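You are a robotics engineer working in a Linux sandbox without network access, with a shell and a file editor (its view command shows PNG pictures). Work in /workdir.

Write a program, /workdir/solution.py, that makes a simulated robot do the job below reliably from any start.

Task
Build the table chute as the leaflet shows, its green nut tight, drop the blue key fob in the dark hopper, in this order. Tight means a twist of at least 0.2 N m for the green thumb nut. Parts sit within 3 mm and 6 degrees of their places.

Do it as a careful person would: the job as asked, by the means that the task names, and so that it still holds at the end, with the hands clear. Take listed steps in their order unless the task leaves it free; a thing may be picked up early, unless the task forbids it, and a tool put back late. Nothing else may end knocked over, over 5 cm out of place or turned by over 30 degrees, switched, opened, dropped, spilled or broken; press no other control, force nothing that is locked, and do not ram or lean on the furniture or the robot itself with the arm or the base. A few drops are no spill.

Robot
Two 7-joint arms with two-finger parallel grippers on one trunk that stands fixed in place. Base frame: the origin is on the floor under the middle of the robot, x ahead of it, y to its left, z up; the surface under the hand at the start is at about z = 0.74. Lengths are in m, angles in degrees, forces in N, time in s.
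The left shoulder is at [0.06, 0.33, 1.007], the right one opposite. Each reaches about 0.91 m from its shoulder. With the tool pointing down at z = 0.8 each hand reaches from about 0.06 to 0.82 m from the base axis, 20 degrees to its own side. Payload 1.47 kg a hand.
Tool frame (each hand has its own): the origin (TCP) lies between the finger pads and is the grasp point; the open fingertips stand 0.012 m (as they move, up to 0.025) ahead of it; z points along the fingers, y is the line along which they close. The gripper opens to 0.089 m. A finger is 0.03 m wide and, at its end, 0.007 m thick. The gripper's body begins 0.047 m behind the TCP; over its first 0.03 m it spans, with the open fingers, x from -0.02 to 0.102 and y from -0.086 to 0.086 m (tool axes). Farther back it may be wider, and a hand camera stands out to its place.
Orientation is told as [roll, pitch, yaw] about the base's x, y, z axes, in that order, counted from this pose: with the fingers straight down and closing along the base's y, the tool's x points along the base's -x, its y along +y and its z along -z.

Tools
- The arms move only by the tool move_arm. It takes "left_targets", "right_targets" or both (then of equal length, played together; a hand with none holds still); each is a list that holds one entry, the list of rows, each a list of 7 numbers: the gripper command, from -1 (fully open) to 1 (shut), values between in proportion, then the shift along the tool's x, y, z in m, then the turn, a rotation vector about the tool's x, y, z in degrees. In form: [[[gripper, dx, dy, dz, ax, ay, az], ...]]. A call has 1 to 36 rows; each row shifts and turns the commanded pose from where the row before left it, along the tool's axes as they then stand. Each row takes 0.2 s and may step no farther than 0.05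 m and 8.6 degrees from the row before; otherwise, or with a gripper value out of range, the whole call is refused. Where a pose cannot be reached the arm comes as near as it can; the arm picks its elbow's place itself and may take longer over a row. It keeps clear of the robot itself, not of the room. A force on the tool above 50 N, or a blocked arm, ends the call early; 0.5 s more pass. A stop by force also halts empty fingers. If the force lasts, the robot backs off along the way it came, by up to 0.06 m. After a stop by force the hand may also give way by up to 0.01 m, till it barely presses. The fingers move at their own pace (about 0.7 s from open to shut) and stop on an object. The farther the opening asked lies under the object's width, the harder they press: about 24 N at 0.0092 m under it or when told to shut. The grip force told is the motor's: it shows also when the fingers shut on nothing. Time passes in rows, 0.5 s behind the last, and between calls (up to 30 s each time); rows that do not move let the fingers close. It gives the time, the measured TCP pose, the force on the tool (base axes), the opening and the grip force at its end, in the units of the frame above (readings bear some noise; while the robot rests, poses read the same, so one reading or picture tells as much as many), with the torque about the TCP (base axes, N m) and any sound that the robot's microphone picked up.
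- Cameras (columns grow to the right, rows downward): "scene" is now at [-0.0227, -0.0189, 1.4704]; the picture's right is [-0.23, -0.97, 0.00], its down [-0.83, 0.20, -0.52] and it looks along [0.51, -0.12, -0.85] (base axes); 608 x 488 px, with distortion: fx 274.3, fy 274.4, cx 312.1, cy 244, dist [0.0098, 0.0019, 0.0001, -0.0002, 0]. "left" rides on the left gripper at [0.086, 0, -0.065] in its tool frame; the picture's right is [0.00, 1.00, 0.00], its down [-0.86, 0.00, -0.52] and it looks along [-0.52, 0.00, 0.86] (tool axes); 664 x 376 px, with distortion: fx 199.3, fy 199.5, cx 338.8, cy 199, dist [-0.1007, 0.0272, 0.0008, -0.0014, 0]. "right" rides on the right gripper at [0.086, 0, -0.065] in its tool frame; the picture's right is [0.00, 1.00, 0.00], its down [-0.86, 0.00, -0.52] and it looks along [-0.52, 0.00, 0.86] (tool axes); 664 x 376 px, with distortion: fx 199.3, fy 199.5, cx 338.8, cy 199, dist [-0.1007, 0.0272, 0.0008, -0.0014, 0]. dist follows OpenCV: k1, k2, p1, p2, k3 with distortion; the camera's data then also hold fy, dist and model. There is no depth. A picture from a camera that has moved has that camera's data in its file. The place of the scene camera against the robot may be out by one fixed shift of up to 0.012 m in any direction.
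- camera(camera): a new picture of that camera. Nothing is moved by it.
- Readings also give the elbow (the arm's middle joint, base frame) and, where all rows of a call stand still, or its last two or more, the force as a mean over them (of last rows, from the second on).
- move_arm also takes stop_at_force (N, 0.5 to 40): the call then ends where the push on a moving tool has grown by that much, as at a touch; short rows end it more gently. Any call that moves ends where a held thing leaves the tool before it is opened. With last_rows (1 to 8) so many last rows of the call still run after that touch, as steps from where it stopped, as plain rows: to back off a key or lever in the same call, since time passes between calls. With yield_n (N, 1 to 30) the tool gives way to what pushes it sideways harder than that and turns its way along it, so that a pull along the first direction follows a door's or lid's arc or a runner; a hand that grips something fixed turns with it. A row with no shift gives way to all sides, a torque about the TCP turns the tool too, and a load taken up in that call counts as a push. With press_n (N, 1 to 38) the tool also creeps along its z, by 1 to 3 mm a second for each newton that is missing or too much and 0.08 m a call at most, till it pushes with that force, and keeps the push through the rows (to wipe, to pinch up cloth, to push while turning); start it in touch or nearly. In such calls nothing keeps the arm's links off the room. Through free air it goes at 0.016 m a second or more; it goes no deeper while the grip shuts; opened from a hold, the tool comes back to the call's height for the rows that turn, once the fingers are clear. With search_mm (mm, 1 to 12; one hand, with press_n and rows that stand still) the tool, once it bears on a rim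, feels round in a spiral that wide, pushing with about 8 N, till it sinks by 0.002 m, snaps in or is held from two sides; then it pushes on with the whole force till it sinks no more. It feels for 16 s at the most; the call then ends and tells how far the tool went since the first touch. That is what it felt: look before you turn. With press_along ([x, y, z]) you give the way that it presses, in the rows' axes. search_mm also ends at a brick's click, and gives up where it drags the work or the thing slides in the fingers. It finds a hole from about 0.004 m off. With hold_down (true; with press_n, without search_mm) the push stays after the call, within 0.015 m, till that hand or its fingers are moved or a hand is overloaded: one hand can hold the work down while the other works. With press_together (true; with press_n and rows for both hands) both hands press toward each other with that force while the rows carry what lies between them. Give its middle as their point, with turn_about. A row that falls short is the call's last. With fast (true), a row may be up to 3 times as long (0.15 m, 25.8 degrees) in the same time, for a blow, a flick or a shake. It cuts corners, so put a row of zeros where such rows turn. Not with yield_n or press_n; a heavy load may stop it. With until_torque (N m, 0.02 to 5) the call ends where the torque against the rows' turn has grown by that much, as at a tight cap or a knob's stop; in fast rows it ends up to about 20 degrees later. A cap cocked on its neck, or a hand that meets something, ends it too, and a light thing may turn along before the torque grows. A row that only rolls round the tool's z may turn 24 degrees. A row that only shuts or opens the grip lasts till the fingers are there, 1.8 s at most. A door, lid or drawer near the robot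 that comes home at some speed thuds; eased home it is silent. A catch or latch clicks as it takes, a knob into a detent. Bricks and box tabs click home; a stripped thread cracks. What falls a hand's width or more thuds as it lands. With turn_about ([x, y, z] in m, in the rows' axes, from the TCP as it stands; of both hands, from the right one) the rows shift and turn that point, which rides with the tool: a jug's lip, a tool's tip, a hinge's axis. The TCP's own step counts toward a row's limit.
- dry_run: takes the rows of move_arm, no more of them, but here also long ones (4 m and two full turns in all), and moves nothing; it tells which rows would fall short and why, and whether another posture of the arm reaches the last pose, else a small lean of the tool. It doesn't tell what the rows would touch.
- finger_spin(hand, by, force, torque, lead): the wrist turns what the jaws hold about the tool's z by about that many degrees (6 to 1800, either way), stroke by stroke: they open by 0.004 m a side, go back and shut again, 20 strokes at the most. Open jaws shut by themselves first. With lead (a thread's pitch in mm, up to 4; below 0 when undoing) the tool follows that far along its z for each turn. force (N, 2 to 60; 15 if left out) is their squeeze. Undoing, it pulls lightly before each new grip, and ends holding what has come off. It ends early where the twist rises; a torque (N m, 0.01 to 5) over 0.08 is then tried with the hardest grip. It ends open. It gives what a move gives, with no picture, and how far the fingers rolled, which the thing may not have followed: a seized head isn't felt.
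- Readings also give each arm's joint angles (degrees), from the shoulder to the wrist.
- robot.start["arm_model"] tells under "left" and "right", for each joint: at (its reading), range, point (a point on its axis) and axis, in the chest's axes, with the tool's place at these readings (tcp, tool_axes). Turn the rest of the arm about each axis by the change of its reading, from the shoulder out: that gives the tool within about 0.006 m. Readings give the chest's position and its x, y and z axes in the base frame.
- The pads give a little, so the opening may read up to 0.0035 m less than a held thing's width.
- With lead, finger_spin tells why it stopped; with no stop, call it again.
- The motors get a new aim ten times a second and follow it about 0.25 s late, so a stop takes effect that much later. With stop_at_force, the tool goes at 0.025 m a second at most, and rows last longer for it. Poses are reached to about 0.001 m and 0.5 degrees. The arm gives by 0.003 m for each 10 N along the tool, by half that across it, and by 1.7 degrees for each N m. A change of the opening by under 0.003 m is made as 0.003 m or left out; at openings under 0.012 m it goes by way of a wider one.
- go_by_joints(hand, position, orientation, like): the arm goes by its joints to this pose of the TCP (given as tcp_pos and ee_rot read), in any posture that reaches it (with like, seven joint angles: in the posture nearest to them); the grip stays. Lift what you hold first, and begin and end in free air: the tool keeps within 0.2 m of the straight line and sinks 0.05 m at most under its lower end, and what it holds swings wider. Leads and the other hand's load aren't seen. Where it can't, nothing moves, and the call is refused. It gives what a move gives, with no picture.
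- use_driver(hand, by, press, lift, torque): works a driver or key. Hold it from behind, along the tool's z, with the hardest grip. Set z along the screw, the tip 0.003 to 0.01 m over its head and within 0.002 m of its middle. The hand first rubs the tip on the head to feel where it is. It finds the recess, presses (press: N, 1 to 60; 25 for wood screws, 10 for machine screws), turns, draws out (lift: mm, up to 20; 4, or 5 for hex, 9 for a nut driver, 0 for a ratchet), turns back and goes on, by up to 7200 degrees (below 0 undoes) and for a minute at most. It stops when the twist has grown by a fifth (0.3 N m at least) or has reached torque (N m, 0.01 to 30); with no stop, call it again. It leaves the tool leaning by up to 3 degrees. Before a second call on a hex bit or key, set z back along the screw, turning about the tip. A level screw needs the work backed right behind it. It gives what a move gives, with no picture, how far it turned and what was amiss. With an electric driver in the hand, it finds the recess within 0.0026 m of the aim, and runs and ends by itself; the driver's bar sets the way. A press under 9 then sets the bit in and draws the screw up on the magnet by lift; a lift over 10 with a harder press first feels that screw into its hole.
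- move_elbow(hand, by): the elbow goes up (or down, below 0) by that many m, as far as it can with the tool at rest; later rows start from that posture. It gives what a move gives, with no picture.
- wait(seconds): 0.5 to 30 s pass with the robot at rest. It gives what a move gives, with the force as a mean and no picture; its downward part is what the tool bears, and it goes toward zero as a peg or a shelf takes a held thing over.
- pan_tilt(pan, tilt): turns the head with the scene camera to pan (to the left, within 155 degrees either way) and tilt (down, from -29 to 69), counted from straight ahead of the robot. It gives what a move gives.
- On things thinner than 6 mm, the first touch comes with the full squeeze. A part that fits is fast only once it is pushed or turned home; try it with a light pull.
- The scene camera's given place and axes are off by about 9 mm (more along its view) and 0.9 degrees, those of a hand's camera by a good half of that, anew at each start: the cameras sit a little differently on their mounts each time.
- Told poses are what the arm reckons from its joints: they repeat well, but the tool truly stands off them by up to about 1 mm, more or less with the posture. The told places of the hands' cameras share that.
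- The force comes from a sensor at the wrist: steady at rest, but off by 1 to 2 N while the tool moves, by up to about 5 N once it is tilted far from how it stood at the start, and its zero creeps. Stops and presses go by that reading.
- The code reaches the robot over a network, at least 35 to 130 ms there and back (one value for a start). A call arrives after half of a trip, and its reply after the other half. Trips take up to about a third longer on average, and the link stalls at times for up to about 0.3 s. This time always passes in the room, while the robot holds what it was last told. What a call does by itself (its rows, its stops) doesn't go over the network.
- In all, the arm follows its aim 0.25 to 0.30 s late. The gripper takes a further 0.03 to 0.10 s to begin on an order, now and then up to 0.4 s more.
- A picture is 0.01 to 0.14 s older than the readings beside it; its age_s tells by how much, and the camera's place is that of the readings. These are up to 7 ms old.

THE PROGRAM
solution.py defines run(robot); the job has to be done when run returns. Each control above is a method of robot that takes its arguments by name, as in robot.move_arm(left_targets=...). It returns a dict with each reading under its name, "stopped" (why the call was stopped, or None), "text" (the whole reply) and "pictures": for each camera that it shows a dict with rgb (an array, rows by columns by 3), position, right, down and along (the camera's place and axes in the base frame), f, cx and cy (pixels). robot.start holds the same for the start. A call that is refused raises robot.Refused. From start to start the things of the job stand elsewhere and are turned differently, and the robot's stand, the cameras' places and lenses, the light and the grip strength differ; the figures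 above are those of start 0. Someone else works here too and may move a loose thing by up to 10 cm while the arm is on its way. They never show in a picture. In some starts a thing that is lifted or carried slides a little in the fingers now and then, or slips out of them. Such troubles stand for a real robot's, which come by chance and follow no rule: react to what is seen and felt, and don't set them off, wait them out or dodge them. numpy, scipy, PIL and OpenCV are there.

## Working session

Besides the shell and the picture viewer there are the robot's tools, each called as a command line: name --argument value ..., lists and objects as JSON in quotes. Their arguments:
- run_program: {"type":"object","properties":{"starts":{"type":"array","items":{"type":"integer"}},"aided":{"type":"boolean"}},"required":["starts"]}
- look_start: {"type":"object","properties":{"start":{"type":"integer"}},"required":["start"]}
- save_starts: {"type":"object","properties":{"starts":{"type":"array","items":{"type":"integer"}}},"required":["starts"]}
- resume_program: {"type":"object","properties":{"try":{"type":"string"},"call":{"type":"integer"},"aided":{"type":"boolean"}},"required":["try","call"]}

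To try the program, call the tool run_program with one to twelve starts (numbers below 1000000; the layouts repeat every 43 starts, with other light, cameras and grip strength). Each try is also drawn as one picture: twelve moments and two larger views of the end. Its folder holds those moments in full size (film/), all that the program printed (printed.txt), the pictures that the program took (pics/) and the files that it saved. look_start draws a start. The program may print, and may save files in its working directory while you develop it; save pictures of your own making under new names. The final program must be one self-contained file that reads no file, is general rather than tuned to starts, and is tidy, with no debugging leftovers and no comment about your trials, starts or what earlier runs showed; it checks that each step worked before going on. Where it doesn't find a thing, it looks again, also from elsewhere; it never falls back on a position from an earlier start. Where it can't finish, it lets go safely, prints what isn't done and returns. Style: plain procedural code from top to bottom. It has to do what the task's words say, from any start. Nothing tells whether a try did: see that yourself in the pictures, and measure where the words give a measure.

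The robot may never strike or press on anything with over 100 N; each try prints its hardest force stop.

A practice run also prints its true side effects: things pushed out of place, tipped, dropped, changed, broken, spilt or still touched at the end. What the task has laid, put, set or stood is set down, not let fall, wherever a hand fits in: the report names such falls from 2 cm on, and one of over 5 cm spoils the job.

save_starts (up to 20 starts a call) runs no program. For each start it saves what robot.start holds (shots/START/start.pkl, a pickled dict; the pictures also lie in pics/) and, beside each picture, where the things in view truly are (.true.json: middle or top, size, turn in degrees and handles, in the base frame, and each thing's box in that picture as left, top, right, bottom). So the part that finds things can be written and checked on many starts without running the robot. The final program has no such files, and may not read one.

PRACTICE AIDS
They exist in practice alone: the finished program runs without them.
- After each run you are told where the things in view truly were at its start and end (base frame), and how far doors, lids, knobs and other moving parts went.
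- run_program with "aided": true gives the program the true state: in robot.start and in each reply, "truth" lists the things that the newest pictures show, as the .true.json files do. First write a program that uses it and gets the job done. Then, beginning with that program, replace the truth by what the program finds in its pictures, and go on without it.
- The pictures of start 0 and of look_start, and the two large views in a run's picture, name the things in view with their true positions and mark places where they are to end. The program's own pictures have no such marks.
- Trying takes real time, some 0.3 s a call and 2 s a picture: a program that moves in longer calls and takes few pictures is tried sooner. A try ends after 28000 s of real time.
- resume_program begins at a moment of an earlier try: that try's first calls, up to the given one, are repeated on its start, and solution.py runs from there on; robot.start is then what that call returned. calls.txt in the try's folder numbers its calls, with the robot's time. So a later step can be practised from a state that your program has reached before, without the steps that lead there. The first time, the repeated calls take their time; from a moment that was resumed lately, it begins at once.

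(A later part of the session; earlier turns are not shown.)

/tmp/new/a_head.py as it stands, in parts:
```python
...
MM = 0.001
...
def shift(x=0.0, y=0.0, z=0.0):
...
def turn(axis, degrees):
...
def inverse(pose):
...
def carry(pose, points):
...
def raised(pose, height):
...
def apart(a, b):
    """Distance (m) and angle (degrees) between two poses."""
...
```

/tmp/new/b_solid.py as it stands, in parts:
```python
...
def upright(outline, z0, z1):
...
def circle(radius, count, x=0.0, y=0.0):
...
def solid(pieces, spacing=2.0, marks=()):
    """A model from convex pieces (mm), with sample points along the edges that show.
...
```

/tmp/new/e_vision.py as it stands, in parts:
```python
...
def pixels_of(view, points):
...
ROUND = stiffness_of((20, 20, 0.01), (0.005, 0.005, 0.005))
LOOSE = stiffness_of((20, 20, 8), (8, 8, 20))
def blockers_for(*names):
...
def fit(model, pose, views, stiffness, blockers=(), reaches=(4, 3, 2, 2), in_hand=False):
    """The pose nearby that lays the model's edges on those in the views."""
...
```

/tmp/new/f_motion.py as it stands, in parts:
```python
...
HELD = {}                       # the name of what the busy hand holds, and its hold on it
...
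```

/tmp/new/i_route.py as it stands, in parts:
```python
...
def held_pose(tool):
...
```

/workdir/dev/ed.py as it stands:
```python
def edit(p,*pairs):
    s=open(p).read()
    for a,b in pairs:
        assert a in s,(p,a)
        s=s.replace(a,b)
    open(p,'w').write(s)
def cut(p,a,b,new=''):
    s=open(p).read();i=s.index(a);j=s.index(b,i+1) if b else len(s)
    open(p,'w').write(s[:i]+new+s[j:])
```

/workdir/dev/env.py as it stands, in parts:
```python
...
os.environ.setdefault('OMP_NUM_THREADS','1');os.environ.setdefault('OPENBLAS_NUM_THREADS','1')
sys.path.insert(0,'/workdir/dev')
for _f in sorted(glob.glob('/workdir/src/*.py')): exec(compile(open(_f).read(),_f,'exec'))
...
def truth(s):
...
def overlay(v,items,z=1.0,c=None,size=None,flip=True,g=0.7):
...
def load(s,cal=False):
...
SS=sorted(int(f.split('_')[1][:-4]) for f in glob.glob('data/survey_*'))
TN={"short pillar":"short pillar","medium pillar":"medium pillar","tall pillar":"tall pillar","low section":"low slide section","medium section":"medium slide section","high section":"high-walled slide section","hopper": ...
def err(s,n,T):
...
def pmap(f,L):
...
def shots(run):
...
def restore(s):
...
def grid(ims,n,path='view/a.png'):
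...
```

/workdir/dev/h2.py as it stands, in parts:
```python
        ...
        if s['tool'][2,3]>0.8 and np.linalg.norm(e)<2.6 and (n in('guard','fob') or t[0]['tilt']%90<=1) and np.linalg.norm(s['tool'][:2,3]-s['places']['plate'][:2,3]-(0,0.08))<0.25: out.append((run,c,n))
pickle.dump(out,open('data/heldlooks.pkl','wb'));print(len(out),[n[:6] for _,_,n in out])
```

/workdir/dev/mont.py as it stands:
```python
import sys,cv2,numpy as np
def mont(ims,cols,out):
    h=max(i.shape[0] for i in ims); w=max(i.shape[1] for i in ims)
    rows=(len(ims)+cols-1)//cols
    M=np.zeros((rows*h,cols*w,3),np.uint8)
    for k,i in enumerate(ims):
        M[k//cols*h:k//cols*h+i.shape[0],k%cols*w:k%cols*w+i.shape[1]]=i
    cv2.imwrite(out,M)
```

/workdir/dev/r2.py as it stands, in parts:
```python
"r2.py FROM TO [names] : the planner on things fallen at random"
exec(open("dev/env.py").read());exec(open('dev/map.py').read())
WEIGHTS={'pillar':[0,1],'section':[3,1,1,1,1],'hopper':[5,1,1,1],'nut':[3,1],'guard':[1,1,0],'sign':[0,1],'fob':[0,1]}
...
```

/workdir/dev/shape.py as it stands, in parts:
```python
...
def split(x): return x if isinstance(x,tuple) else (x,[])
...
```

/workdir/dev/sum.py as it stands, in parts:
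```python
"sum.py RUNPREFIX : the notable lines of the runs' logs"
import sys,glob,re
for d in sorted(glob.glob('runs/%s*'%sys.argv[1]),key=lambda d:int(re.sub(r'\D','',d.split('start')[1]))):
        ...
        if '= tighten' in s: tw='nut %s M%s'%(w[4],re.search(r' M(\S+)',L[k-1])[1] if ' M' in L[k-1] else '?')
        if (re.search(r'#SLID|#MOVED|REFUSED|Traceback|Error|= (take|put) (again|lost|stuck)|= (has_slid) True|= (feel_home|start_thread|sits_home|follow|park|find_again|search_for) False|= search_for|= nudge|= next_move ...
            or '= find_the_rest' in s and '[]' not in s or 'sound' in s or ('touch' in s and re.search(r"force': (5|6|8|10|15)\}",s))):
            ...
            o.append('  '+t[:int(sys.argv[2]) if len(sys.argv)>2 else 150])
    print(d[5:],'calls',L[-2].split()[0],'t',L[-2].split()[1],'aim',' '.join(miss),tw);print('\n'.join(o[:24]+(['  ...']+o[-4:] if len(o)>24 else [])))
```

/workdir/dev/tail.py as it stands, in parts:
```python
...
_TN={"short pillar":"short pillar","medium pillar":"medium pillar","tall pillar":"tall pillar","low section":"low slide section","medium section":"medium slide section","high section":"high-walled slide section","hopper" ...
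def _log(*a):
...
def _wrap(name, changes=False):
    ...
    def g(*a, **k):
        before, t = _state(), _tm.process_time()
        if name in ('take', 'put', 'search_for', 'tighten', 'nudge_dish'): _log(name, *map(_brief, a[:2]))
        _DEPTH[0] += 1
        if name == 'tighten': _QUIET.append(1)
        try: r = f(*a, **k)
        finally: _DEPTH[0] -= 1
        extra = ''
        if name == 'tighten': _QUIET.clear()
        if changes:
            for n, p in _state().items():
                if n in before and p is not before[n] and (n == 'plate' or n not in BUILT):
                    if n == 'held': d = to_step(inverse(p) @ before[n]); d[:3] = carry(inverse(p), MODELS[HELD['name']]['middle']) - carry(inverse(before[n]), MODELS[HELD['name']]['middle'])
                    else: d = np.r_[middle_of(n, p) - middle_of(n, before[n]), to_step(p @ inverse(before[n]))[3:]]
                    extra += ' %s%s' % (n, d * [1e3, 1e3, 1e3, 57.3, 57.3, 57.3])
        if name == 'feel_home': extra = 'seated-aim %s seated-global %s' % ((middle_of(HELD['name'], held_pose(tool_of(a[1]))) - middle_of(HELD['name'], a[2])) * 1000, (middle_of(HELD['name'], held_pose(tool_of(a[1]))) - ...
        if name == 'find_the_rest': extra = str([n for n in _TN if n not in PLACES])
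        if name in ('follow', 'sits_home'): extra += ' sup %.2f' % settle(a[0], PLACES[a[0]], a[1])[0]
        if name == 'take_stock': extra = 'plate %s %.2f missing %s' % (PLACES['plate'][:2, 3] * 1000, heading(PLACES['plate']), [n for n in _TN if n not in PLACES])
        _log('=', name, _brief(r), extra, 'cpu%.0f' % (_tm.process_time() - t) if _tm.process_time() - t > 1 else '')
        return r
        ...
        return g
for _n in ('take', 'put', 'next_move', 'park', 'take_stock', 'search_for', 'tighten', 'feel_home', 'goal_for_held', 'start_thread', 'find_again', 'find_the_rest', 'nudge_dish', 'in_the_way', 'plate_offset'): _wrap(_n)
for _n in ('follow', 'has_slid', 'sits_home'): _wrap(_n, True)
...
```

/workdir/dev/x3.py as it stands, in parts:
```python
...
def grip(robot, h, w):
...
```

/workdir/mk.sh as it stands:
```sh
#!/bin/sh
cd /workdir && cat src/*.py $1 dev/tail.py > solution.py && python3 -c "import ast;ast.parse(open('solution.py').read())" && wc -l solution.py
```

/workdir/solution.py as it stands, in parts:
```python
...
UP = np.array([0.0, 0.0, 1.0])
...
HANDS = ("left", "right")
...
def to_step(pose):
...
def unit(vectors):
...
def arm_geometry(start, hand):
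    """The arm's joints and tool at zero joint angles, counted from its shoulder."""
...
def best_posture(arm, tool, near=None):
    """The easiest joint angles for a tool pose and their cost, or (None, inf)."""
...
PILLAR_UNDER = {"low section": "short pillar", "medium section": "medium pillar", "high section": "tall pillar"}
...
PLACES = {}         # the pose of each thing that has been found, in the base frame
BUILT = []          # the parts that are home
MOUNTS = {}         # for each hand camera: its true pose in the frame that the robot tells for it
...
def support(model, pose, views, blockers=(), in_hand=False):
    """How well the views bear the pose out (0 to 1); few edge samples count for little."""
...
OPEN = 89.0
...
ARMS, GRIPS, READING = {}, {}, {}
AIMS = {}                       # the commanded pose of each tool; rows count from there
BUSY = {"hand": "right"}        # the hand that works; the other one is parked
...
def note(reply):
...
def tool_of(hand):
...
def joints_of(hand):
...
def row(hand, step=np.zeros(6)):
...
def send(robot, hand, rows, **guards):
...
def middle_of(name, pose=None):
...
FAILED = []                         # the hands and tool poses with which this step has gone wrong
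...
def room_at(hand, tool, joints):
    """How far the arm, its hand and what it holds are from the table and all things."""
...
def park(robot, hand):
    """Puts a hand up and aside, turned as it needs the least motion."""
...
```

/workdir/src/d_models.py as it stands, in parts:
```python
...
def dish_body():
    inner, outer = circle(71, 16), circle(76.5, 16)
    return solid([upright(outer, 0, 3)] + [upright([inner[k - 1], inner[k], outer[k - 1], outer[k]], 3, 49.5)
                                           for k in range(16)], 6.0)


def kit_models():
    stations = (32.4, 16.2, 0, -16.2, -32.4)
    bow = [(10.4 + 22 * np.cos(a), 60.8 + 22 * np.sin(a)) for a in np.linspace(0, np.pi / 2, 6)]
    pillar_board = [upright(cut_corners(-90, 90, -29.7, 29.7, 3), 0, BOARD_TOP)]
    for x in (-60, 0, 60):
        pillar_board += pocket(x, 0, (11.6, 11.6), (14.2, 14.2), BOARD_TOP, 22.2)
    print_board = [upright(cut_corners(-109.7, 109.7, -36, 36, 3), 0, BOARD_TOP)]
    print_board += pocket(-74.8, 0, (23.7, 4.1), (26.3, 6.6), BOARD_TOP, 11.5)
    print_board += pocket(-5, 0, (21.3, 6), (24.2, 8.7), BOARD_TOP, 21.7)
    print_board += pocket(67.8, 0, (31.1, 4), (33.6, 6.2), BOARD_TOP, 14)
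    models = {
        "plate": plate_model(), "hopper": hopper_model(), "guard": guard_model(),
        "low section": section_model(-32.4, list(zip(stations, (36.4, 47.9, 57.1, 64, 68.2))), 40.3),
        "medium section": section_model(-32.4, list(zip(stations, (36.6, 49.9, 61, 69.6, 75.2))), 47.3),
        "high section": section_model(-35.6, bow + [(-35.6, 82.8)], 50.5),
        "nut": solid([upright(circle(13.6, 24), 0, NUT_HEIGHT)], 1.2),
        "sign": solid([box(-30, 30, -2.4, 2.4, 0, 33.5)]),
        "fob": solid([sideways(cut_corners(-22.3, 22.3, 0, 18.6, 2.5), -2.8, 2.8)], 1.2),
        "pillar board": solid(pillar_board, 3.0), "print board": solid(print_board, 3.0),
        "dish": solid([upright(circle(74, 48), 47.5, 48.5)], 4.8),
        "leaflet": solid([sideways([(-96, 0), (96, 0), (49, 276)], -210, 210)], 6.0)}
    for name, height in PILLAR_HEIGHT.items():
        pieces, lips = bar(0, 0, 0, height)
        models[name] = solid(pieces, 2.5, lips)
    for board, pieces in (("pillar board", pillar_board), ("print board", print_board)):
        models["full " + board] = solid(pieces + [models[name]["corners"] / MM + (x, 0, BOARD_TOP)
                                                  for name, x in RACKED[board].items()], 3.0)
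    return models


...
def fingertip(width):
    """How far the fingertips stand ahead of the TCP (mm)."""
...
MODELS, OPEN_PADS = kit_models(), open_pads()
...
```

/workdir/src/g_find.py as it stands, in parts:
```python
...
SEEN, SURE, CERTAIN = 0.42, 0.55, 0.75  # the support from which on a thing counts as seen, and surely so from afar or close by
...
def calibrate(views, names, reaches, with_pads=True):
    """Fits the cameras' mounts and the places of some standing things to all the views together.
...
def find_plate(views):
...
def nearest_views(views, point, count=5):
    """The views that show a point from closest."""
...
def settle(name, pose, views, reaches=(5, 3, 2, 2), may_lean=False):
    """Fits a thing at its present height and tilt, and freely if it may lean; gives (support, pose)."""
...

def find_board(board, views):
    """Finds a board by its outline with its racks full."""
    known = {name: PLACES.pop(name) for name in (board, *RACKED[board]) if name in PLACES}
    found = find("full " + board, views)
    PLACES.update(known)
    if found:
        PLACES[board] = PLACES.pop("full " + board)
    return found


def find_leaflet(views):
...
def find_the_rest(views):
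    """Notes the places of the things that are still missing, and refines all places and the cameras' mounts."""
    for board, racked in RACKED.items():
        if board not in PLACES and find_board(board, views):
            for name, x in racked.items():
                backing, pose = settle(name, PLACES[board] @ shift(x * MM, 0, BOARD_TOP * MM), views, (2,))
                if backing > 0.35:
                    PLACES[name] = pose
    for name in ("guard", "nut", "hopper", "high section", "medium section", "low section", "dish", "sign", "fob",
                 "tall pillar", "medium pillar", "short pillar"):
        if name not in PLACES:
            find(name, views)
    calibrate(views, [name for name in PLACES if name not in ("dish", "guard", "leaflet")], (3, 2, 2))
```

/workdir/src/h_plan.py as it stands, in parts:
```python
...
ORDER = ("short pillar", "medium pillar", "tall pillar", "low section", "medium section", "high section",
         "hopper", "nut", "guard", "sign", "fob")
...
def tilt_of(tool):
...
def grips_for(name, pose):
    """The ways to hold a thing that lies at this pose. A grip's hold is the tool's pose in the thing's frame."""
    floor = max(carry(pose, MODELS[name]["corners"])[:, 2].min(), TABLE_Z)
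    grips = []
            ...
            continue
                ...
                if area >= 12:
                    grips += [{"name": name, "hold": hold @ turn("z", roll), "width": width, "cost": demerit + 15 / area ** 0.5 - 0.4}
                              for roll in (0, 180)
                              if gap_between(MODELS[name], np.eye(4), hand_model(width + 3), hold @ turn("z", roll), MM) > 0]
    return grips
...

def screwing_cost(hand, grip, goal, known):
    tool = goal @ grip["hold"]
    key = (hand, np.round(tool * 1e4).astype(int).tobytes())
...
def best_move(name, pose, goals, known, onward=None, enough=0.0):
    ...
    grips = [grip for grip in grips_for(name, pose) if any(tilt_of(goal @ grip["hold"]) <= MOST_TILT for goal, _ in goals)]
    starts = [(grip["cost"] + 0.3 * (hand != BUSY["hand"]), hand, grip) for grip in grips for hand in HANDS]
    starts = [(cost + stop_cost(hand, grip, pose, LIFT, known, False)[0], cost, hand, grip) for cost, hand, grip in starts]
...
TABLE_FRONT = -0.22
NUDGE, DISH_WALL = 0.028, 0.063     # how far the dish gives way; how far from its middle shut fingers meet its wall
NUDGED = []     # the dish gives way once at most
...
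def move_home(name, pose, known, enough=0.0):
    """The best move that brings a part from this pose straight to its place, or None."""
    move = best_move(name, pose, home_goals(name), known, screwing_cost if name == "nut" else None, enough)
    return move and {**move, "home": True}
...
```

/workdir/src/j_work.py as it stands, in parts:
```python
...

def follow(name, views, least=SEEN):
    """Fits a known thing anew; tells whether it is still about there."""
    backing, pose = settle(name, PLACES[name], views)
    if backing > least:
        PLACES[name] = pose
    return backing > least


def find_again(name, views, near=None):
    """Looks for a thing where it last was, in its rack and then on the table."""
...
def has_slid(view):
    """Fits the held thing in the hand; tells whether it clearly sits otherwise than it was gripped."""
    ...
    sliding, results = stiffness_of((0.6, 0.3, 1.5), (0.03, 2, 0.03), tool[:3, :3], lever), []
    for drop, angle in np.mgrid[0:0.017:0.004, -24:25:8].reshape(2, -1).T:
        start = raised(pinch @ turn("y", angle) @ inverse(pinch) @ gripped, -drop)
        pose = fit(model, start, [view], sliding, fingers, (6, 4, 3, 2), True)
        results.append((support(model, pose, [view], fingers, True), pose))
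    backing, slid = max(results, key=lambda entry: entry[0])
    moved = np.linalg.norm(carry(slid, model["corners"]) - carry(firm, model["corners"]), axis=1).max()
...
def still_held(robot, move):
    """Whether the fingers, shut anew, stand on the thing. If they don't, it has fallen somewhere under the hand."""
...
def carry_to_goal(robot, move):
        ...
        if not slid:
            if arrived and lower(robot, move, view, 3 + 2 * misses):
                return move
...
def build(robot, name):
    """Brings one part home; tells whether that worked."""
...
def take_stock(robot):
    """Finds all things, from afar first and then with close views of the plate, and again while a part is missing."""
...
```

```bash
cd /workdir; cat > /tmp/e1.py <<'EOF'
import sys;sys.path.insert(0,'dev')
from ed import *
p='src/h_plan.py'
edit(p,('''                    grips += [{"name": name, "hold": hold @ turn("z", roll), "width": width, "cost": demerit + 15 / area ** 0.5 - 0.4}
                              for roll in (0, 180)
''','''                    flaw = demerit + 15 / area ** 0.5 - 0.4
                    grips += [{"name": name, "hold": hold @ turn("z", roll), "width": width, "flaw": flaw} for roll in (0, 180)
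'''),
('''(grip["cost"] + 0.3''','''(grip["flaw"] + 0.3'''),
('''def screwing_cost(hand, grip, goal, known):
    tool =''','''def seating_cost(hand, grip, goal, known):
    """What it costs to press a part home in a makeshift grip, or to screw the nut down in short strokes."""
    if grip["name"] != "nut":
        return max(grip["flaw"] - 2.5, 0) ** 2 / 2
    tool ='''),
('screwing_cost if name == "nut" else None','seating_cost'))
EOF
python3 /tmp/e1.py
cat > dev/h3.py <<'EOF'
"has_slid on looks with a right hold, with and without a made-up slide"
exec(open('dev/env.py').read())
L=pickle.load(open('data/heldlooks.pkl','rb'));SH={}
def one(e):
    run,c,n=e
    if run not in SH: SH[run]=shots(run)
    o='%s %d %-14s w%2.0f t%2.0f'%(run[:3]+run[9:],c,n,SH[run][c]['width'],tilt_of(SH[run][c]['tool']))
    for drop,ang in ((0,0),(4,2.5),(4,-2.5),(8,5),(0,-9)):
        v=restore(SH[run][c]);T=v['tool'];true=held_pose(T);pinch=T@shift(z=(fingertip(v['width'])-10)*MM)
        P=raised(pinch@turn('y',ang)@inverse(pinch)@true,drop*MM);HELD['hold']=inverse(P)@T
        r=has_slid(v);Q=held_pose(T);f=lambda Q:(Q[:3,3]-true[:3,3])*1000
        o+=' | %s %.1f>%.1f z%.0f a%.0f'%('S' if r else '-',np.linalg.norm(f(P)[:2]),np.linalg.norm(f(Q)[:2]),f(Q)[2],apart(Q,true)[1])
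    return o
pmap(one,sorted(L,key=lambda e:ORDER.index(e[2])))
EOF
python3 dev/h3.py
```

```text
0100 34 short pillar   w20 t10 | - 0.0>0.9 z0 a0 | - 2.3>1.9 z4 a3 | - 2.3>2.6 z4 a3 | - 4.5>4.7 z8 a5 | - 8.1>8.5 z1 a9
0101 36 short pillar   w20 t 0 | - 0.0>0.2 z0 a0 | - 2.3>2.2 z4 a3 | - 2.3>2.3 z4 a2 | - 4.5>5.2 z8 a5 | - 8.1>8.7 z1 a9
0103 28 short pillar   w20 t10 | - 0.0>0.1 z0 a0 | - 2.3>1.3 z4 a2 | - 2.3>2.4 z4 a3 | S 4.5>0.3 z0 a1 | - 8.1>7.9 z1 a9
0103 35 short pillar   w20 t10 | - 0.0>0.0 z-0 a0 | S 2.3>6.2 z0 a7 | - 2.3>2.3 z4 a2 | - 4.5>3.7 z8 a5 | - 8.1>7.6 z1 a9
0160 60 short pillar   w20 t 0 | - 0.0>0.3 z0 a0 | - 1.7>2.0 z4 a3 | S 1.7>0.4 z0 a0 | - 3.4>3.6 z8 a5 | S 6.1>0.4 z0 a0
0161 109 short pillar   w20 t 0 | - 0.0>0.7 z-0 a0 | - 1.7>1.9 z4 a3 | S 1.7>1.4 z-1 a2 | - 3.4>3.9 z8 a5 | S 6.1>1.5 z-1 a2
0163 55 short pillar   w20 t 0 | - 0.0>0.4 z0 a0 | S 1.7>1.3 z-1 a2 | S 1.7>1.3 z-1 a3 | S 3.4>1.6 z-0 a2 | S 6.1>1.6 z-1 a3
0100 57 medium pillar  w20 t 0 | - 0.0>0.4 z0 a0 | - 3.8>3.2 z4 a2 | - 3.8>3.0 z4 a2 | - 7.7>6.3 z8 a5 | S 13.8>0.7 z0 a0
0101 59 medium pillar  w20 t 0 | - 0.0>0.4 z0 a0 | - 3.8>3.1 z4 a3 | - 3.8>4.5 z4 a2 | - 7.7>6.6 z8 a5 | S 13.8>0.5 z1 a0
0103 57 medium pillar  w20 t 0 | - 0.0>0.2 z-0 a0 | - 3.8>2.8 z4 a3 | - 3.8>4.4 z4 a2 | - 7.7>6.8 z8 a5 | - 13.8>14.0 z1 a9
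0160 85 medium pillar  w20 t 0 | - 0.0>0.2 z-0 a0 | - 3.3>2.9 z4 a3 | - 3.3>4.1 z4 a2 | - 6.5>5.2 z8 a5 | S 11.7>0.2 z-1 a0
0161 134 medium pillar  w20 t 0 | - 0.0>0.3 z0 a0 | - 3.3>3.0 z4 a3 | - 3.3>4.0 z4 a2 | - 6.5>5.9 z8 a5 | - 11.7>11.8 z1 a9
0163 82 medium pillar  w20 t 0 | - 0.0>0.3 z-0 a0 | - 3.3>2.7 z4 a3 | - 3.3>3.7 z4 a2 | - 6.5>5.7 z8 a5 | - 11.7>12.3 z1 a9
0100 80 tall pillar    w20 t 0 | - 0.0>1.0 z-0 a0 | - 5.7>4.0 z4 a2 | - 5.7>5.5 z4 a2 | - 11.4>9.2 z9 a5 | S 20.5>1.5 z2 a0
0101 83 tall pillar    w20 t10 | - 0.0>0.7 z0 a0 | - 5.7>4.6 z4 a2 | - 5.7>4.7 z4 a3 | S 11.4>3.4 z-9 a2 | S 20.5>3.7 z-10 a2
0103 81 tall pillar    w20 t 0 | - 0.0>0.3 z-0 a0 | S 5.7>1.0 z-0 a1 | - 5.7>5.1 z4 a2 | S 11.4>0.8 z-0 a1 | S 20.5>0.8 z-1 a0
0160 109 tall pillar    w20 t 0 | - 0.0>0.4 z-0 a0 | - 5.1>3.4 z4 a2 | - 5.1>5.2 z4 a2 | S 10.3>0.7 z1 a0 | S 18.5>0.9 z0 a0
0161 156 tall pillar    w20 t 0 | - 0.0>0.4 z-0 a0 | - 5.1>4.0 z4 a2 | - 5.1>5.2 z4 a2 | - 10.3>9.3 z8 a5 | S 18.5>0.5 z-1 a0
0163 107 tall pillar    w20 t10 | - 0.0>0.5 z-0 a0 | - 5.2>4.5 z4 a3 | - 5.2>4.5 z4 a2 | - 10.3>8.6 z9 a5 | S 18.5>0.9 z-1 a0
0100 103 low section    w56 t 0 | - 0.0>0.3 z0 a0 | - 1.8>1.9 z4 a3 | S 1.8>0.7 z1 a0 | S 3.6>0.7 z1 a0 | S 6.4>0.7 z1 a0
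0101 106 low section    w56 t 0 | - 0.0>0.3 z0 a0 | S 1.8>1.0 z1 a0 | S 1.8>1.0 z1 a0 | S 3.6>1.1 z1 a0 | S 6.4>1.0 z1 a0
0103 105 low section    w56 t 0 | - 0.0>0.1 z0 a0 | S 1.8>0.2 z0 a0 | S 1.8>0.2 z0 a0 | S 3.6>0.3 z0 a0 | S 6.4>0.3 z0 a0
0160 135 low section    w56 t 0 | - 0.0>0.2 z-0 a0 | S 1.8>0.3 z-1 a0 | S 1.8>0.3 z-0 a0 | S 3.6>0.4 z-0 a0 | S 6.4>0.3 z-0 a0
0161 181 low section    w56 t 0 | - 0.0>0.2 z-0 a0 | S 1.8>0.4 z-0 a0 | S 1.8>0.4 z-0 a0 | S 3.6>0.4 z-0 a0 | S 6.4>0.4 z-0 a0
0163 147 low section    w56 t 0 | - 0.0>0.3 z-0 a0 | S 1.8>0.3 z-1 a0 | S 1.8>0.3 z-1 a0 | S 3.6>0.4 z-1 a0 | S 6.4>0.3 z-1 a0
0100 126 medium section w56 t 0 | - 0.0>0.3 z0 a0 | S 2.0>0.9 z0 a0 | S 2.0>0.9 z0 a0 | S 3.9>1.0 z0 a0 | S 7.1>0.9 z0 a0
0101 129 medium section w56 t 0 | - 0.0>0.4 z0 a0 | S 2.0>1.3 z1 a0 | - 2.0>1.2 z4 a2 | S 3.9>1.4 z1 a0 | S 7.0>1.3 z1 a0
0103 128 medium section w56 t 0 | - 0.0>0.1 z-0 a0 | S 2.0>0.1 z-1 a0 | S 2.0>0.1 z-1 a0 | S 3.9>0.1 z-1 a0 | S 7.1>0.1 z-1 a0
0160 160 medium section w56 t 0 | - 0.0>0.3 z-0 a0 | S 2.0>0.4 z-1 a0 | S 2.0>0.5 z-1 a0 | S 3.9>0.5 z-1 a0 | S 7.1>0.5 z-1 a0
0161 218 medium section w56 t 0 | - 0.0>0.2 z-0 a0 | S 2.0>0.5 z-0 a0 | S 2.0>0.5 z-0 a0 | S 3.9>0.4 z-0 a0 | S 7.0>0.7 z-0 a0
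0163 172 medium section w56 t 0 | - 0.0>0.1 z-0 a0 | S 2.0>0.4 z-0 a0 | S 2.0>0.4 z-0 a0 | S 3.9>0.3 z-0 a0 | S 7.0>0.7 z-1 a1
0100 141 high section   w56 t 0 | - 0.0>0.5 z0 a0 | S 2.8>1.5 z1 a1 | S 2.8>1.4 z0 a0 | S 5.6>1.2 z0 a0 | S 10.0>1.4 z1 a0
0100 148 high section   w56 t 0 | - 0.0>0.4 z-0 a0 | S 2.8>1.2 z-0 a1 | - 2.8>2.1 z4 a2 | S 5.6>1.2 z-0 a1 | S 10.0>0.9 z-1 a0
0101 151 high section   w56 t10 | - 0.0>0.2 z-0 a0 | S 2.8>0.5 z-0 a0 | S 2.8>0.5 z-0 a0 | S 5.6>0.4 z-0 a1 | S 10.0>0.5 z-0 a0
0160 183 high section   w56 t 0 | - 0.0>0.1 z-0 a0 | - 2.8>2.1 z4 a2 | S 2.8>0.3 z-1 a0 | S 5.6>0.1 z-1 a0 | S 10.0>0.2 z-1 a0
0160 191 high section   w56 t 0 | - 0.0>0.2 z-0 a0 | S 2.8>0.5 z-1 a0 | - 2.8>2.1 z4 a2 | S 5.6>0.6 z-1 a0 | S 10.0>0.3 z-1 a0
0161 265 high section   w56 t 0 | - 0.0>0.2 z-0 a0 | S 2.8>0.3 z-0 a0 | S 2.8>0.3 z-0 a0 | S 5.6>0.3 z-0 a0 | S 10.0>0.6 z-0 a0
0100 169 hopper         w32 t 0 | - 0.0>0.5 z0 a0 | - 0.6>0.3 z0 a3 | - 0.4>0.9 z8 a3 | - 1.3>1.8 z1 a5 | - 0.7>0.6 z13 a9
0101 173 hopper         w32 t20 | - 0.0>0.3 z0 a0 | - 0.8>1.8 z1 a2 | S 0.6>1.1 z3 a1 | S 1.7>1.6 z3 a0 | S 1.4>0.2 z2 a2
0160 213 hopper         w32 t 0 | - 0.0>0.6 z0 a0 | S 0.6>0.1 z-0 a1 | S 0.4>0.3 z1 a2 | S 1.3>0.3 z1 a2 | S 0.8>0.4 z1 a1
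0100 198 nut            w27 t 0 | - 0.0>0.7 z-0 a0 | - 0.6>1.4 z4 a2 | - 0.6>0.6 z4 a3 | S 1.3>1.3 z2 a4 | - 2.3>2.4 z0 a9
0101 195 nut            w27 t20 | - 0.0>0.3 z-0 a0 | - 0.7>1.1 z4 a2 | - 0.7>0.3 z4 a2 | S 1.4>3.0 z-5 a20 | S 2.5>0.5 z0 a0
0160 235 nut            w26 t10 | - 0.0>0.4 z0 a0 | S 0.6>0.2 z1 a0 | S 0.6>0.6 z1 a2 | S 1.3>0.4 z1 a1 | S 2.2>0.3 z1 a1
0161 311 nut            w27 t20 | - 0.0>0.3 z0 a0 | - 0.7>1.5 z4 a2 | - 0.7>0.4 z5 a2 | S 1.4>0.8 z-0 a18 | S 2.5>0.3 z-0 a0
0100 273 guard          w58 t60 | - 0.0>0.7 z0 a0 | - 2.8>2.6 z4 a2 | S 2.8>1.1 z-1 a1 | S 5.6>1.2 z-0 a1 | S 10.1>1.2 z-0 a1
0101 446 guard          w58 t70 | - 0.0>0.1 z-0 a0 | - 2.9>3.5 z2 a2 | S 2.9>2.1 z-1 a1 | S 5.7>2.0 z-1 a1 | S 10.3>1.9 z-1 a1
0160 318 guard          w58 t60 | - 0.0>0.2 z0 a0 | S 2.8>0.4 z0 a0 | S 2.8>3.4 z0 a2 | S 5.6>3.4 z0 a2 | S 10.1>0.4 z0 a0
0161 638 guard          w58 t70 | S 0.0>4.1 z-0 a3 | S 2.7>4.5 z-0 a3 | S 2.7>4.3 z-0 a3 | S 5.4>4.2 z-0 a3 | S 9.7>4.2 z-0 a3
0161 641 guard          w58 t67 | - 0.0>0.0 z-0 a0 | S 2.7>1.2 z-0 a1 | S 2.7>1.0 z-0 a0 | S 5.5>0.9 z-0 a0 | S 9.8>0.8 z-0 a0
0100 294 sign           w60 t12 | - 0.0>0.6 z0 a0 | - 1.2>2.1 z4 a3 | S 1.2>6.6 z-11 a19 | S 2.4>6.4 z-11 a19 | - 4.1>4.2 z1 a9
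0160 362 sign           w60 t20 | S 0.0>3.0 z-11 a7 | S 1.2>0.4 z1 a3 | S 1.2>0.8 z1 a3 | S 2.4>0.9 z1 a2 | S 4.1>2.9 z-11 a7
0160 424 sign           w60 t20 | - 0.0>0.2 z0 a0 | - 1.2>2.2 z3 a2 | S 1.2>1.9 z-11 a4 | S 2.4>0.1 z1 a3 | S 4.1>2.3 z-11 a4
0161 669 sign           w 5 t 0 | - 0.0>0.1 z-0 a0 | - 1.2>1.9 z4 a3 | - 1.2>0.7 z4 a2 | - 2.4>1.2 z8 a5 | - 4.2>3.2 z0 a9
0161 719 sign           w 5 t 0 | - 0.0>0.4 z0 a0 | - 1.2>1.4 z4 a3 | - 1.2>0.6 z4 a2 | - 2.4>3.2 z8 a5 | - 4.2>3.8 z0 a9
0160 459 fob            w 6 t 0 | - 0.0>0.3 z-0 a0 | - 0.7>0.3 z4 a2 | - 0.7>0.7 z4 a2 | - 1.5>1.1 z8 a5 | - 2.7>2.9 z0 a9
```

```bash
cd /workdir; cat > /tmp/e1.py <<'EOF'
import sys;sys.path.insert(0,'dev')
from ed import *
p='src/j_work.py'
edit(p,('''    for drop, angle in np.mgrid[0:0.017:0.004, -24:25:8].reshape(2, -1).T:
''','''    for drop, angle in np.mgrid[0:0.009:0.004, -8:9:4].reshape(2, -1).T:
'''),
('''        results.append((support(model, pose, [view], fingers, True), pose))
''','''        likely = np.less(apart(inverse(gripped) @ pinch, inverse(pose) @ pinch), (0.009, 12)).all()
        results.append((support(model, pose, [view], fingers, True) * likely, pose))
'''),
('3 + 2 * misses','4 + 3 * misses'))
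EOF
python3 /tmp/e1.py
cat > dev/drops.py <<'EOF'


# ---- development: drop each part once, and go on after a failure where that makes sense
_DROPPED = []
_put0 = put
def put(robot, move):
    name, hand = move["name"], move["hand"]
    if name in _DROPPED or name not in _DROP_NAMES: return _put0(robot, move)
    _DROPPED.append(name)
    rng = np.random.default_rng(int(READING["time"] * 100))
    start = AIMS[hand]
    for _ in range(20):
        way = turn("z", rng.normal(0, 50))[:3, :3] @ unit((move["goal"] - held_pose(start))[:3, 3] * (1, 1, 0)) * rng.uniform(0.005, 0.035)
        up = rng.uniform(0.02, 0.033)
        poses = [shift(*(way * max(k - 1, 0) + UP * up * min(k, 3.5))) @ start for k in range(7)]
        joints = [best_posture(ARMS[hand], p, joints_of(hand))[0] for p in poses]
        if all(j is not None for j in joints) and min(room_at(hand, p, j) for p, j in list(zip(poses, joints))[2:]) > 0.012: break
    else:
        poses = [raised(start, 0.012 * k) for k in range(7)]
    rows = [row(hand, to_step(inverse(a) @ b)) for a, b in zip(poses, poses[1:])]
    for r in rows[3:]: r[0] = float(1 - 2 * min(move["width"] + 14, OPEN) / OPEN)
    _log("INJECT", name)
    send(robot, hand, rows)
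    AIMS[hand] = tool_of(hand)
    return _put0(robot, move) if still_held(robot, move) else "lost"

def run(robot):
    note(robot.start)
    for hand in HANDS:
        ARMS[hand], AIMS[hand] = arm_geometry(robot.start, hand), tool_of(hand)
        GRIPS[hand], MOUNTS[hand] = OPEN, np.eye(4)
    take_stock(robot)
    needs = {**PILLAR_UNDER, "nut": "hopper", "fob": "hopper"}
    for name in ORDER:
        if name in needs and needs[name] not in BUILT: continue
        if build(robot, name): BUILT.append(name)
        else: print("FAILED", name); _log("#FAILED", name)
    park(robot, BUSY["hand"])
_DROP_NAMES = ORDER
EOF
sed -i "s/'take', 'put', 'next_move', 'park', 'take_stock', 'search_for',/'take', 'put', 'next_move', 'park', 'take_stock', 'search_for', 'search_near',/" dev/tail.py
python3 - <<'EOF'
import sys;sys.path.insert(0,'/workdir/dev')
from ed import *
edit('/workdir/dev/tail.py',("""        if name == 'find_the_rest':""","""        if name == 'search_near':
            t0 = _TRUTH.get(_TN[a[1]], {})
            extra = 'true %s tilt %s' % (np.array(t0.get('centre', [0] * 3)) * 1000, t0.get('tilt')) + (' err %s tilt %.0f' % ((middle_of(a[1]) - t0.get('centre', 0)) * 1000, np.degrees(np.arccos(np.clip(PLACES[a[1]][2, 2], -1, 1)))) if r else '')
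        if name == 'find_the_rest':"""))
edit('/workdir/dev/sum.py',("|= search_for|","|= search_near|#FAILED|"),("o[:24]+(['  ...']+o[-4:] if len(o)>24 else [])","o[:N]+(['  ...']+o[-4:] if len(o)>N else [])"),("import sys,glob,re","import sys,glob,re,os\nN=int(os.environ.get('N',24))"))
EOF
./mk.sh dev/drops.py; python3 -m pyflakes solution.py 2>/dev/null | head
```

```text
2065 solution.py
```

```bash
cd /workdir; cat > /tmp/q.py <<'EOF'
exec(open('dev/env.py').read())
for run in ('016_start0','016_start1','016_start3'):
    S=shots(run);cs=sorted(S);V=[restore(S[c]) for c in cs[:16]];restore(S[cs[17]])
    t=truth(int(run[9:]))[TN['dish']];P=PLACES['dish'];print(run,P[:3,3],P[2,:3],t['centre'],t.get('foot_top_z'))
    for r in (72,74,76):
        o=''
        for z in (44,46,48,50):
            m=solid([upright(circle(r,48),z-.5,z+.5)],4.8);T=shift(*t['centre'][:2],0.748)
            T=fit(m,T,V,ROUND,blockers_for('dish'));o+=' %.2f'%support(m,T,V,blockers_for('dish'))
        print(r,o)
ims=[overlay(v,[(MODELS['dish'],shift(*t['centre'][:2],0.748))][:k%2],2,pixels_of(v,np.array([t['centre']]))[0],(400,330)) for v in nearest_views(V,np.array(t['centre']),3) for k in (0,1)]
grid(ims[::2]+ims[1::2],3)
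EOF
python3 /tmp/q.py
```

```text
016_start0 [ 0.441 -0.267  0.74 ] [0.117 0.047 0.992] [0.44, -0.266, 0.772] [0.748, 0.797]
72  0.56 0.60 0.68 0.61
74  0.47 0.47 0.44 0.45
76  0.35 0.31 0.33 0.31
016_start1 [ 0.492 -0.066  0.743] [0.091 0.032 0.995] [0.49, -0.066, 0.772] [0.748, 0.797]
72  0.58 0.62 0.69 0.64
74  0.45 0.46 0.47 0.43
76  0.37 0.37 0.39 0.35
016_start3 [ 0.485 -0.075  0.752] [-0.007 -0.068  0.998] [0.49, -0.066, 0.772] [0.748, 0.797]
72  0.50 0.56 0.64 0.64
74  0.40 0.46 0.43 0.45
76  0.35 0.33 0.38 0.36
```

View /workdir/view/a.png

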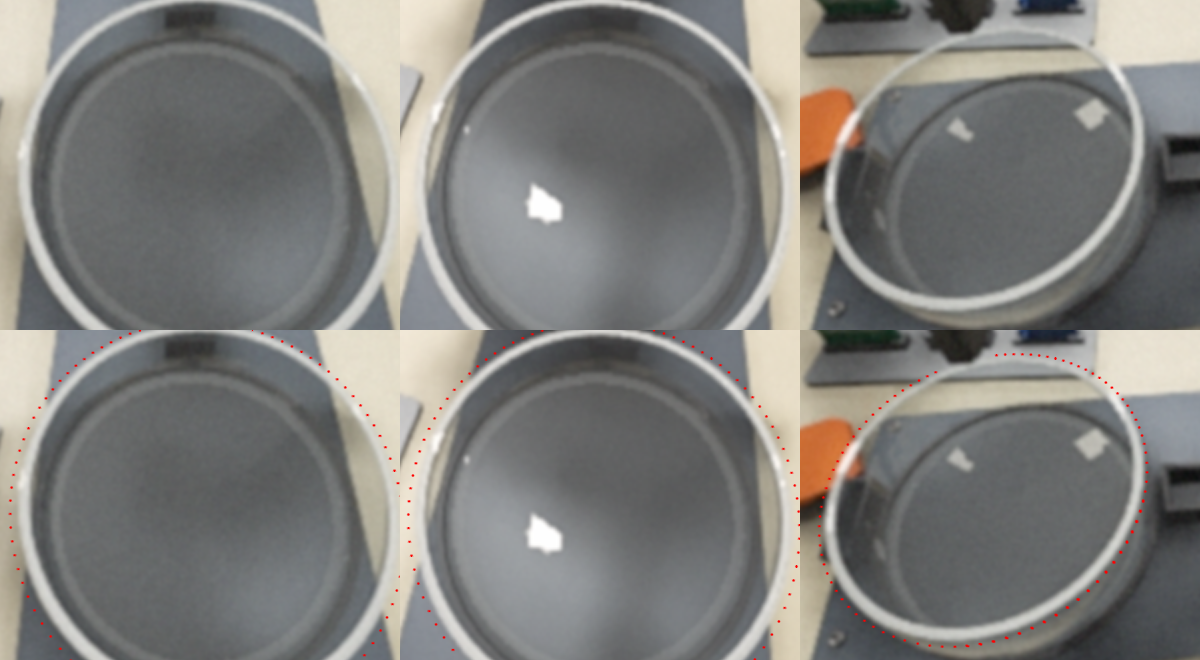

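```bash
cd /workdir; cat > /tmp/q.py <<'EOF'
exec(open('dev/env.py').read())
def ring(ro,ri,z):
    c=circle(ri,48)
    return solid([upright(circle(ro,48),z-0.6,z)],4.8,[((*c[k-1],z),(*c[k],z),UP) for k in range(48)])
for run in ('016_start0','016_start1'):
    S=shots(run);cs=sorted(S);V=[restore(S[c]) for c in cs[:16]];restore(S[cs[17]])
    t=truth(int(run[9:]))[TN['dish']];V=nearest_views(V,np.array(t['centre']),6)
    for ro in (70.5,71.2,72):
      for ri in (66,67,68):
        o=''
        for z in (47,48.5,50):
            m=ring(ro,ri,z);T=shift(*t['centre'][:2],0.748)
            T=fit(m,T,V,ROUND,blockers_for('dish'));L=fit(m,T,V,LOOSE,blockers_for('dish'));o+=' %.2f (dz %.1f tilt %.1f)'%(support(m,T,V,blockers_for('dish')),(carry(L,m['middle'])-carry(T,m['middle']))[2]*1000,np.degrees(np.arccos(L[2,2])))
        print(ro,ri,o)
EOF
python3 /tmp/q.py
```

```text
70.5 66  0.37 (dz 0.8 tilt 1.8) 0.46 (dz -0.7 tilt 1.9) 0.53 (dz 1.1 tilt 1.7)
70.5 67  0.50 (dz -0.1 tilt 1.1) 0.48 (dz 1.7 tilt 0.9) 0.58 (dz 0.2 tilt 0.9)
70.5 68  0.49 (dz -0.3 tilt 0.5) 0.50 (dz -0.6 tilt 0.5) 0.52 (dz -0.1 tilt 0.7)
71.2 66  0.43 (dz -0.8 tilt 0.9) 0.47 (dz 2.2 tilt 1.1) 0.57 (dz 0.7 tilt 1.2)
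71.2 67  0.51 (dz 2.9 tilt 0.5) 0.59 (dz 1.5 tilt 0.5) 0.72 (dz -0.0 tilt 0.5)
71.2 68  0.52 (dz 1.8 tilt 0.4) 0.64 (dz 0.4 tilt 0.4) 0.61 (dz -1.1 tilt 0.4)
72 66  0.41 (dz 2.3 tilt 1.1) 0.47 (dz 1.3 tilt 0.6) 0.52 (dz 0.6 tilt 0.7)
72 67  0.45 (dz 2.6 tilt 0.1) 0.61 (dz 1.2 tilt 0.2) 0.68 (dz -0.4 tilt 0.1)
72 68  0.53 (dz 1.5 tilt 1.0) 0.67 (dz -0.0 tilt 1.0) 0.56 (dz -1.5 tilt 1.0)
70.5 66  0.47 (dz -0.5 tilt 2.7) 0.54 (dz -0.9 tilt 1.5) 0.49 (dz -1.7 tilt 0.9)
70.5 67  0.50 (dz 0.7 tilt 1.1) 0.57 (dz 0.1 tilt 0.2) 0.57 (dz 0.3 tilt 1.2)
70.5 68  0.54 (dz 1.1 tilt 0.9) 0.57 (dz 0.1 tilt 0.8) 0.53 (dz -1.1 tilt 1.3)
71.2 66  0.45 (dz 0.2 tilt 2.2) 0.51 (dz 1.8 tilt 0.9) 0.55 (dz 0.3 tilt 0.9)
71.2 67  0.54 (dz 2.7 tilt 0.8) 0.64 (dz 1.3 tilt 0.8) 0.68 (dz -0.2 tilt 0.8)
71.2 68  0.59 (dz 1.9 tilt 0.4) 0.71 (dz 0.4 tilt 0.4) 0.66 (dz -1.1 tilt 0.4)
72 66  0.42 (dz 1.1 tilt 2.0) 0.48 (dz 1.5 tilt 0.8) 0.52 (dz 0.0 tilt 0.6)
72 67  0.49 (dz 2.6 tilt 0.1) 0.63 (dz 1.1 tilt 0.0) 0.66 (dz -0.4 tilt 0.0)
72 68  0.55 (dz 1.8 tilt 0.7) 0.71 (dz 0.3 tilt 0.7) 0.65 (dz -1.2 tilt 0.7)
```

```bash
cd /workdir; cat > /tmp/e1.py <<'EOF'
import sys;sys.path.insert(0,'dev')
from ed import *
p='src/d_models.py'
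edit(p,('''    inner, outer = circle(71, 16), circle(76.5, 16)''','''    inner, outer = circle(68, 16), circle(76, 16)'''),
('''        "dish": solid([upright(circle(74, 48), 47.5, 48.5)], 4.8),''','''        "dish": solid([upright(circle(71.5, 48), 48.4, 49)], 4.8, [(lip[k - 1], lip[k], UP) for k in range(48)]),'''),
('''    stations = (32.4''','''    lip = upright(circle(67.7, 48), 49, 49)
    stations = (32.4'''))
edit(p,('(lip[k - 1], lip[k], UP)','(lip[k], lip[k + 1], UP)'))
edit('src/h_plan.py',('0.028, 0.063 ','0.028, 0.061 '))
cut('src/j_work.py','def follow','def find_again')
edit('src/g_find.py',('''def find_board''','''def follow(name, views, least=SEEN):
    """Fits a known thing anew; tells whether it is still about there."""
    backing, pose = settle(name, PLACES[name], views)
    if backing > least:
        PLACES[name] = pose
    return backing > least


def find_board'''),
('''    calibrate(views, [name for name in PLACES if name not in ("dish", "guard", "leaflet")], (3, 2, 2))
''','''    calibrate(views, [name for name in PLACES if name not in ("dish", "guard", "leaflet")], (3, 2, 2))
    for name in {"dish", "guard"} & set(PLACES):
        follow(name, views)
'''))
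EOF
python3 /tmp/e1.py
cat > dev/t10.py <<'EOF'
exec(open("dev/env.py").read())
def one(s):
    V=load(s);t=time.time()
    find_plate(V);calibrate(V,["plate"],(6,6,5,4,3,2),False);calibrate(V,["plate"],(5,4,3,2));find_leaflet(V);find_the_rest(V)
    o=[]
    for n in TN:
        if n not in PLACES: o.append(n+' MISSING');continue
        e=err(s,n,PLACES[n])
        if n=='dish': o.append('dish %s %.0f tilt %.0f'%(e,PLACES[n][2,3]*1000,np.degrees(np.arccos(PLACES[n][2,2]))))
        elif e!='?' and n!='leaflet' and max(abs(int(x)) for x in e.split()[0].split(','))>2: o.append(n+' '+e)
    return '%d t%.0f '%(s,time.time()-t)+'; '.join(o)+' short %.2f'%(settle('short pillar',PLACES['short pillar'],V)[0] if 'short pillar' in PLACES else 0)
pmap(one,[int(a) for a in sys.argv[1:]] or SS)
EOF
python3 dev/t10.py
```

```text
0 t62 dish 0,0,22 89 746 tilt 2 short 0.68
4 t46 dish 0,0,22 90 745 tilt 2 short 0.68
7 t47 dish 0,-1,25 178 740 tilt 0 short 0.68
9 t44 dish ? 744 tilt 4 short 0.76
11 t61 short pillar MISSING; dish -5,3,21 -177 741 tilt 1 short 0.00
14 t49 medium pillar 1,3,0 -2; dish ? 746 tilt 2 short 0.64
17 t46 hopper 0,3,0 0; nut 0,4,0 -66; guard 0,2,3 -179; sign 0,4,0 0; fob 1,3,0 0; dish 0,1,24 -125 744 tilt 3; print board 1,4,0 0 short 0.70
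22 t45 dish 0,0,25 89 748 tilt 0 short 0.74
23 t45 nut 1,3,0 138; guard 0,0,3 -179; fob 1,4,0 0; dish ? 748 tilt 3 short 0.63
30 t48 dish ? 745 tilt 4 short 0.66
32 t47 dish ? 747 tilt 1 short 0.66
38 t47 dish ? 743 tilt 2 short 0.67
```

```bash
cd /workdir; ./mk.sh dev/drops.py
```

```text
2068 solution.py
```

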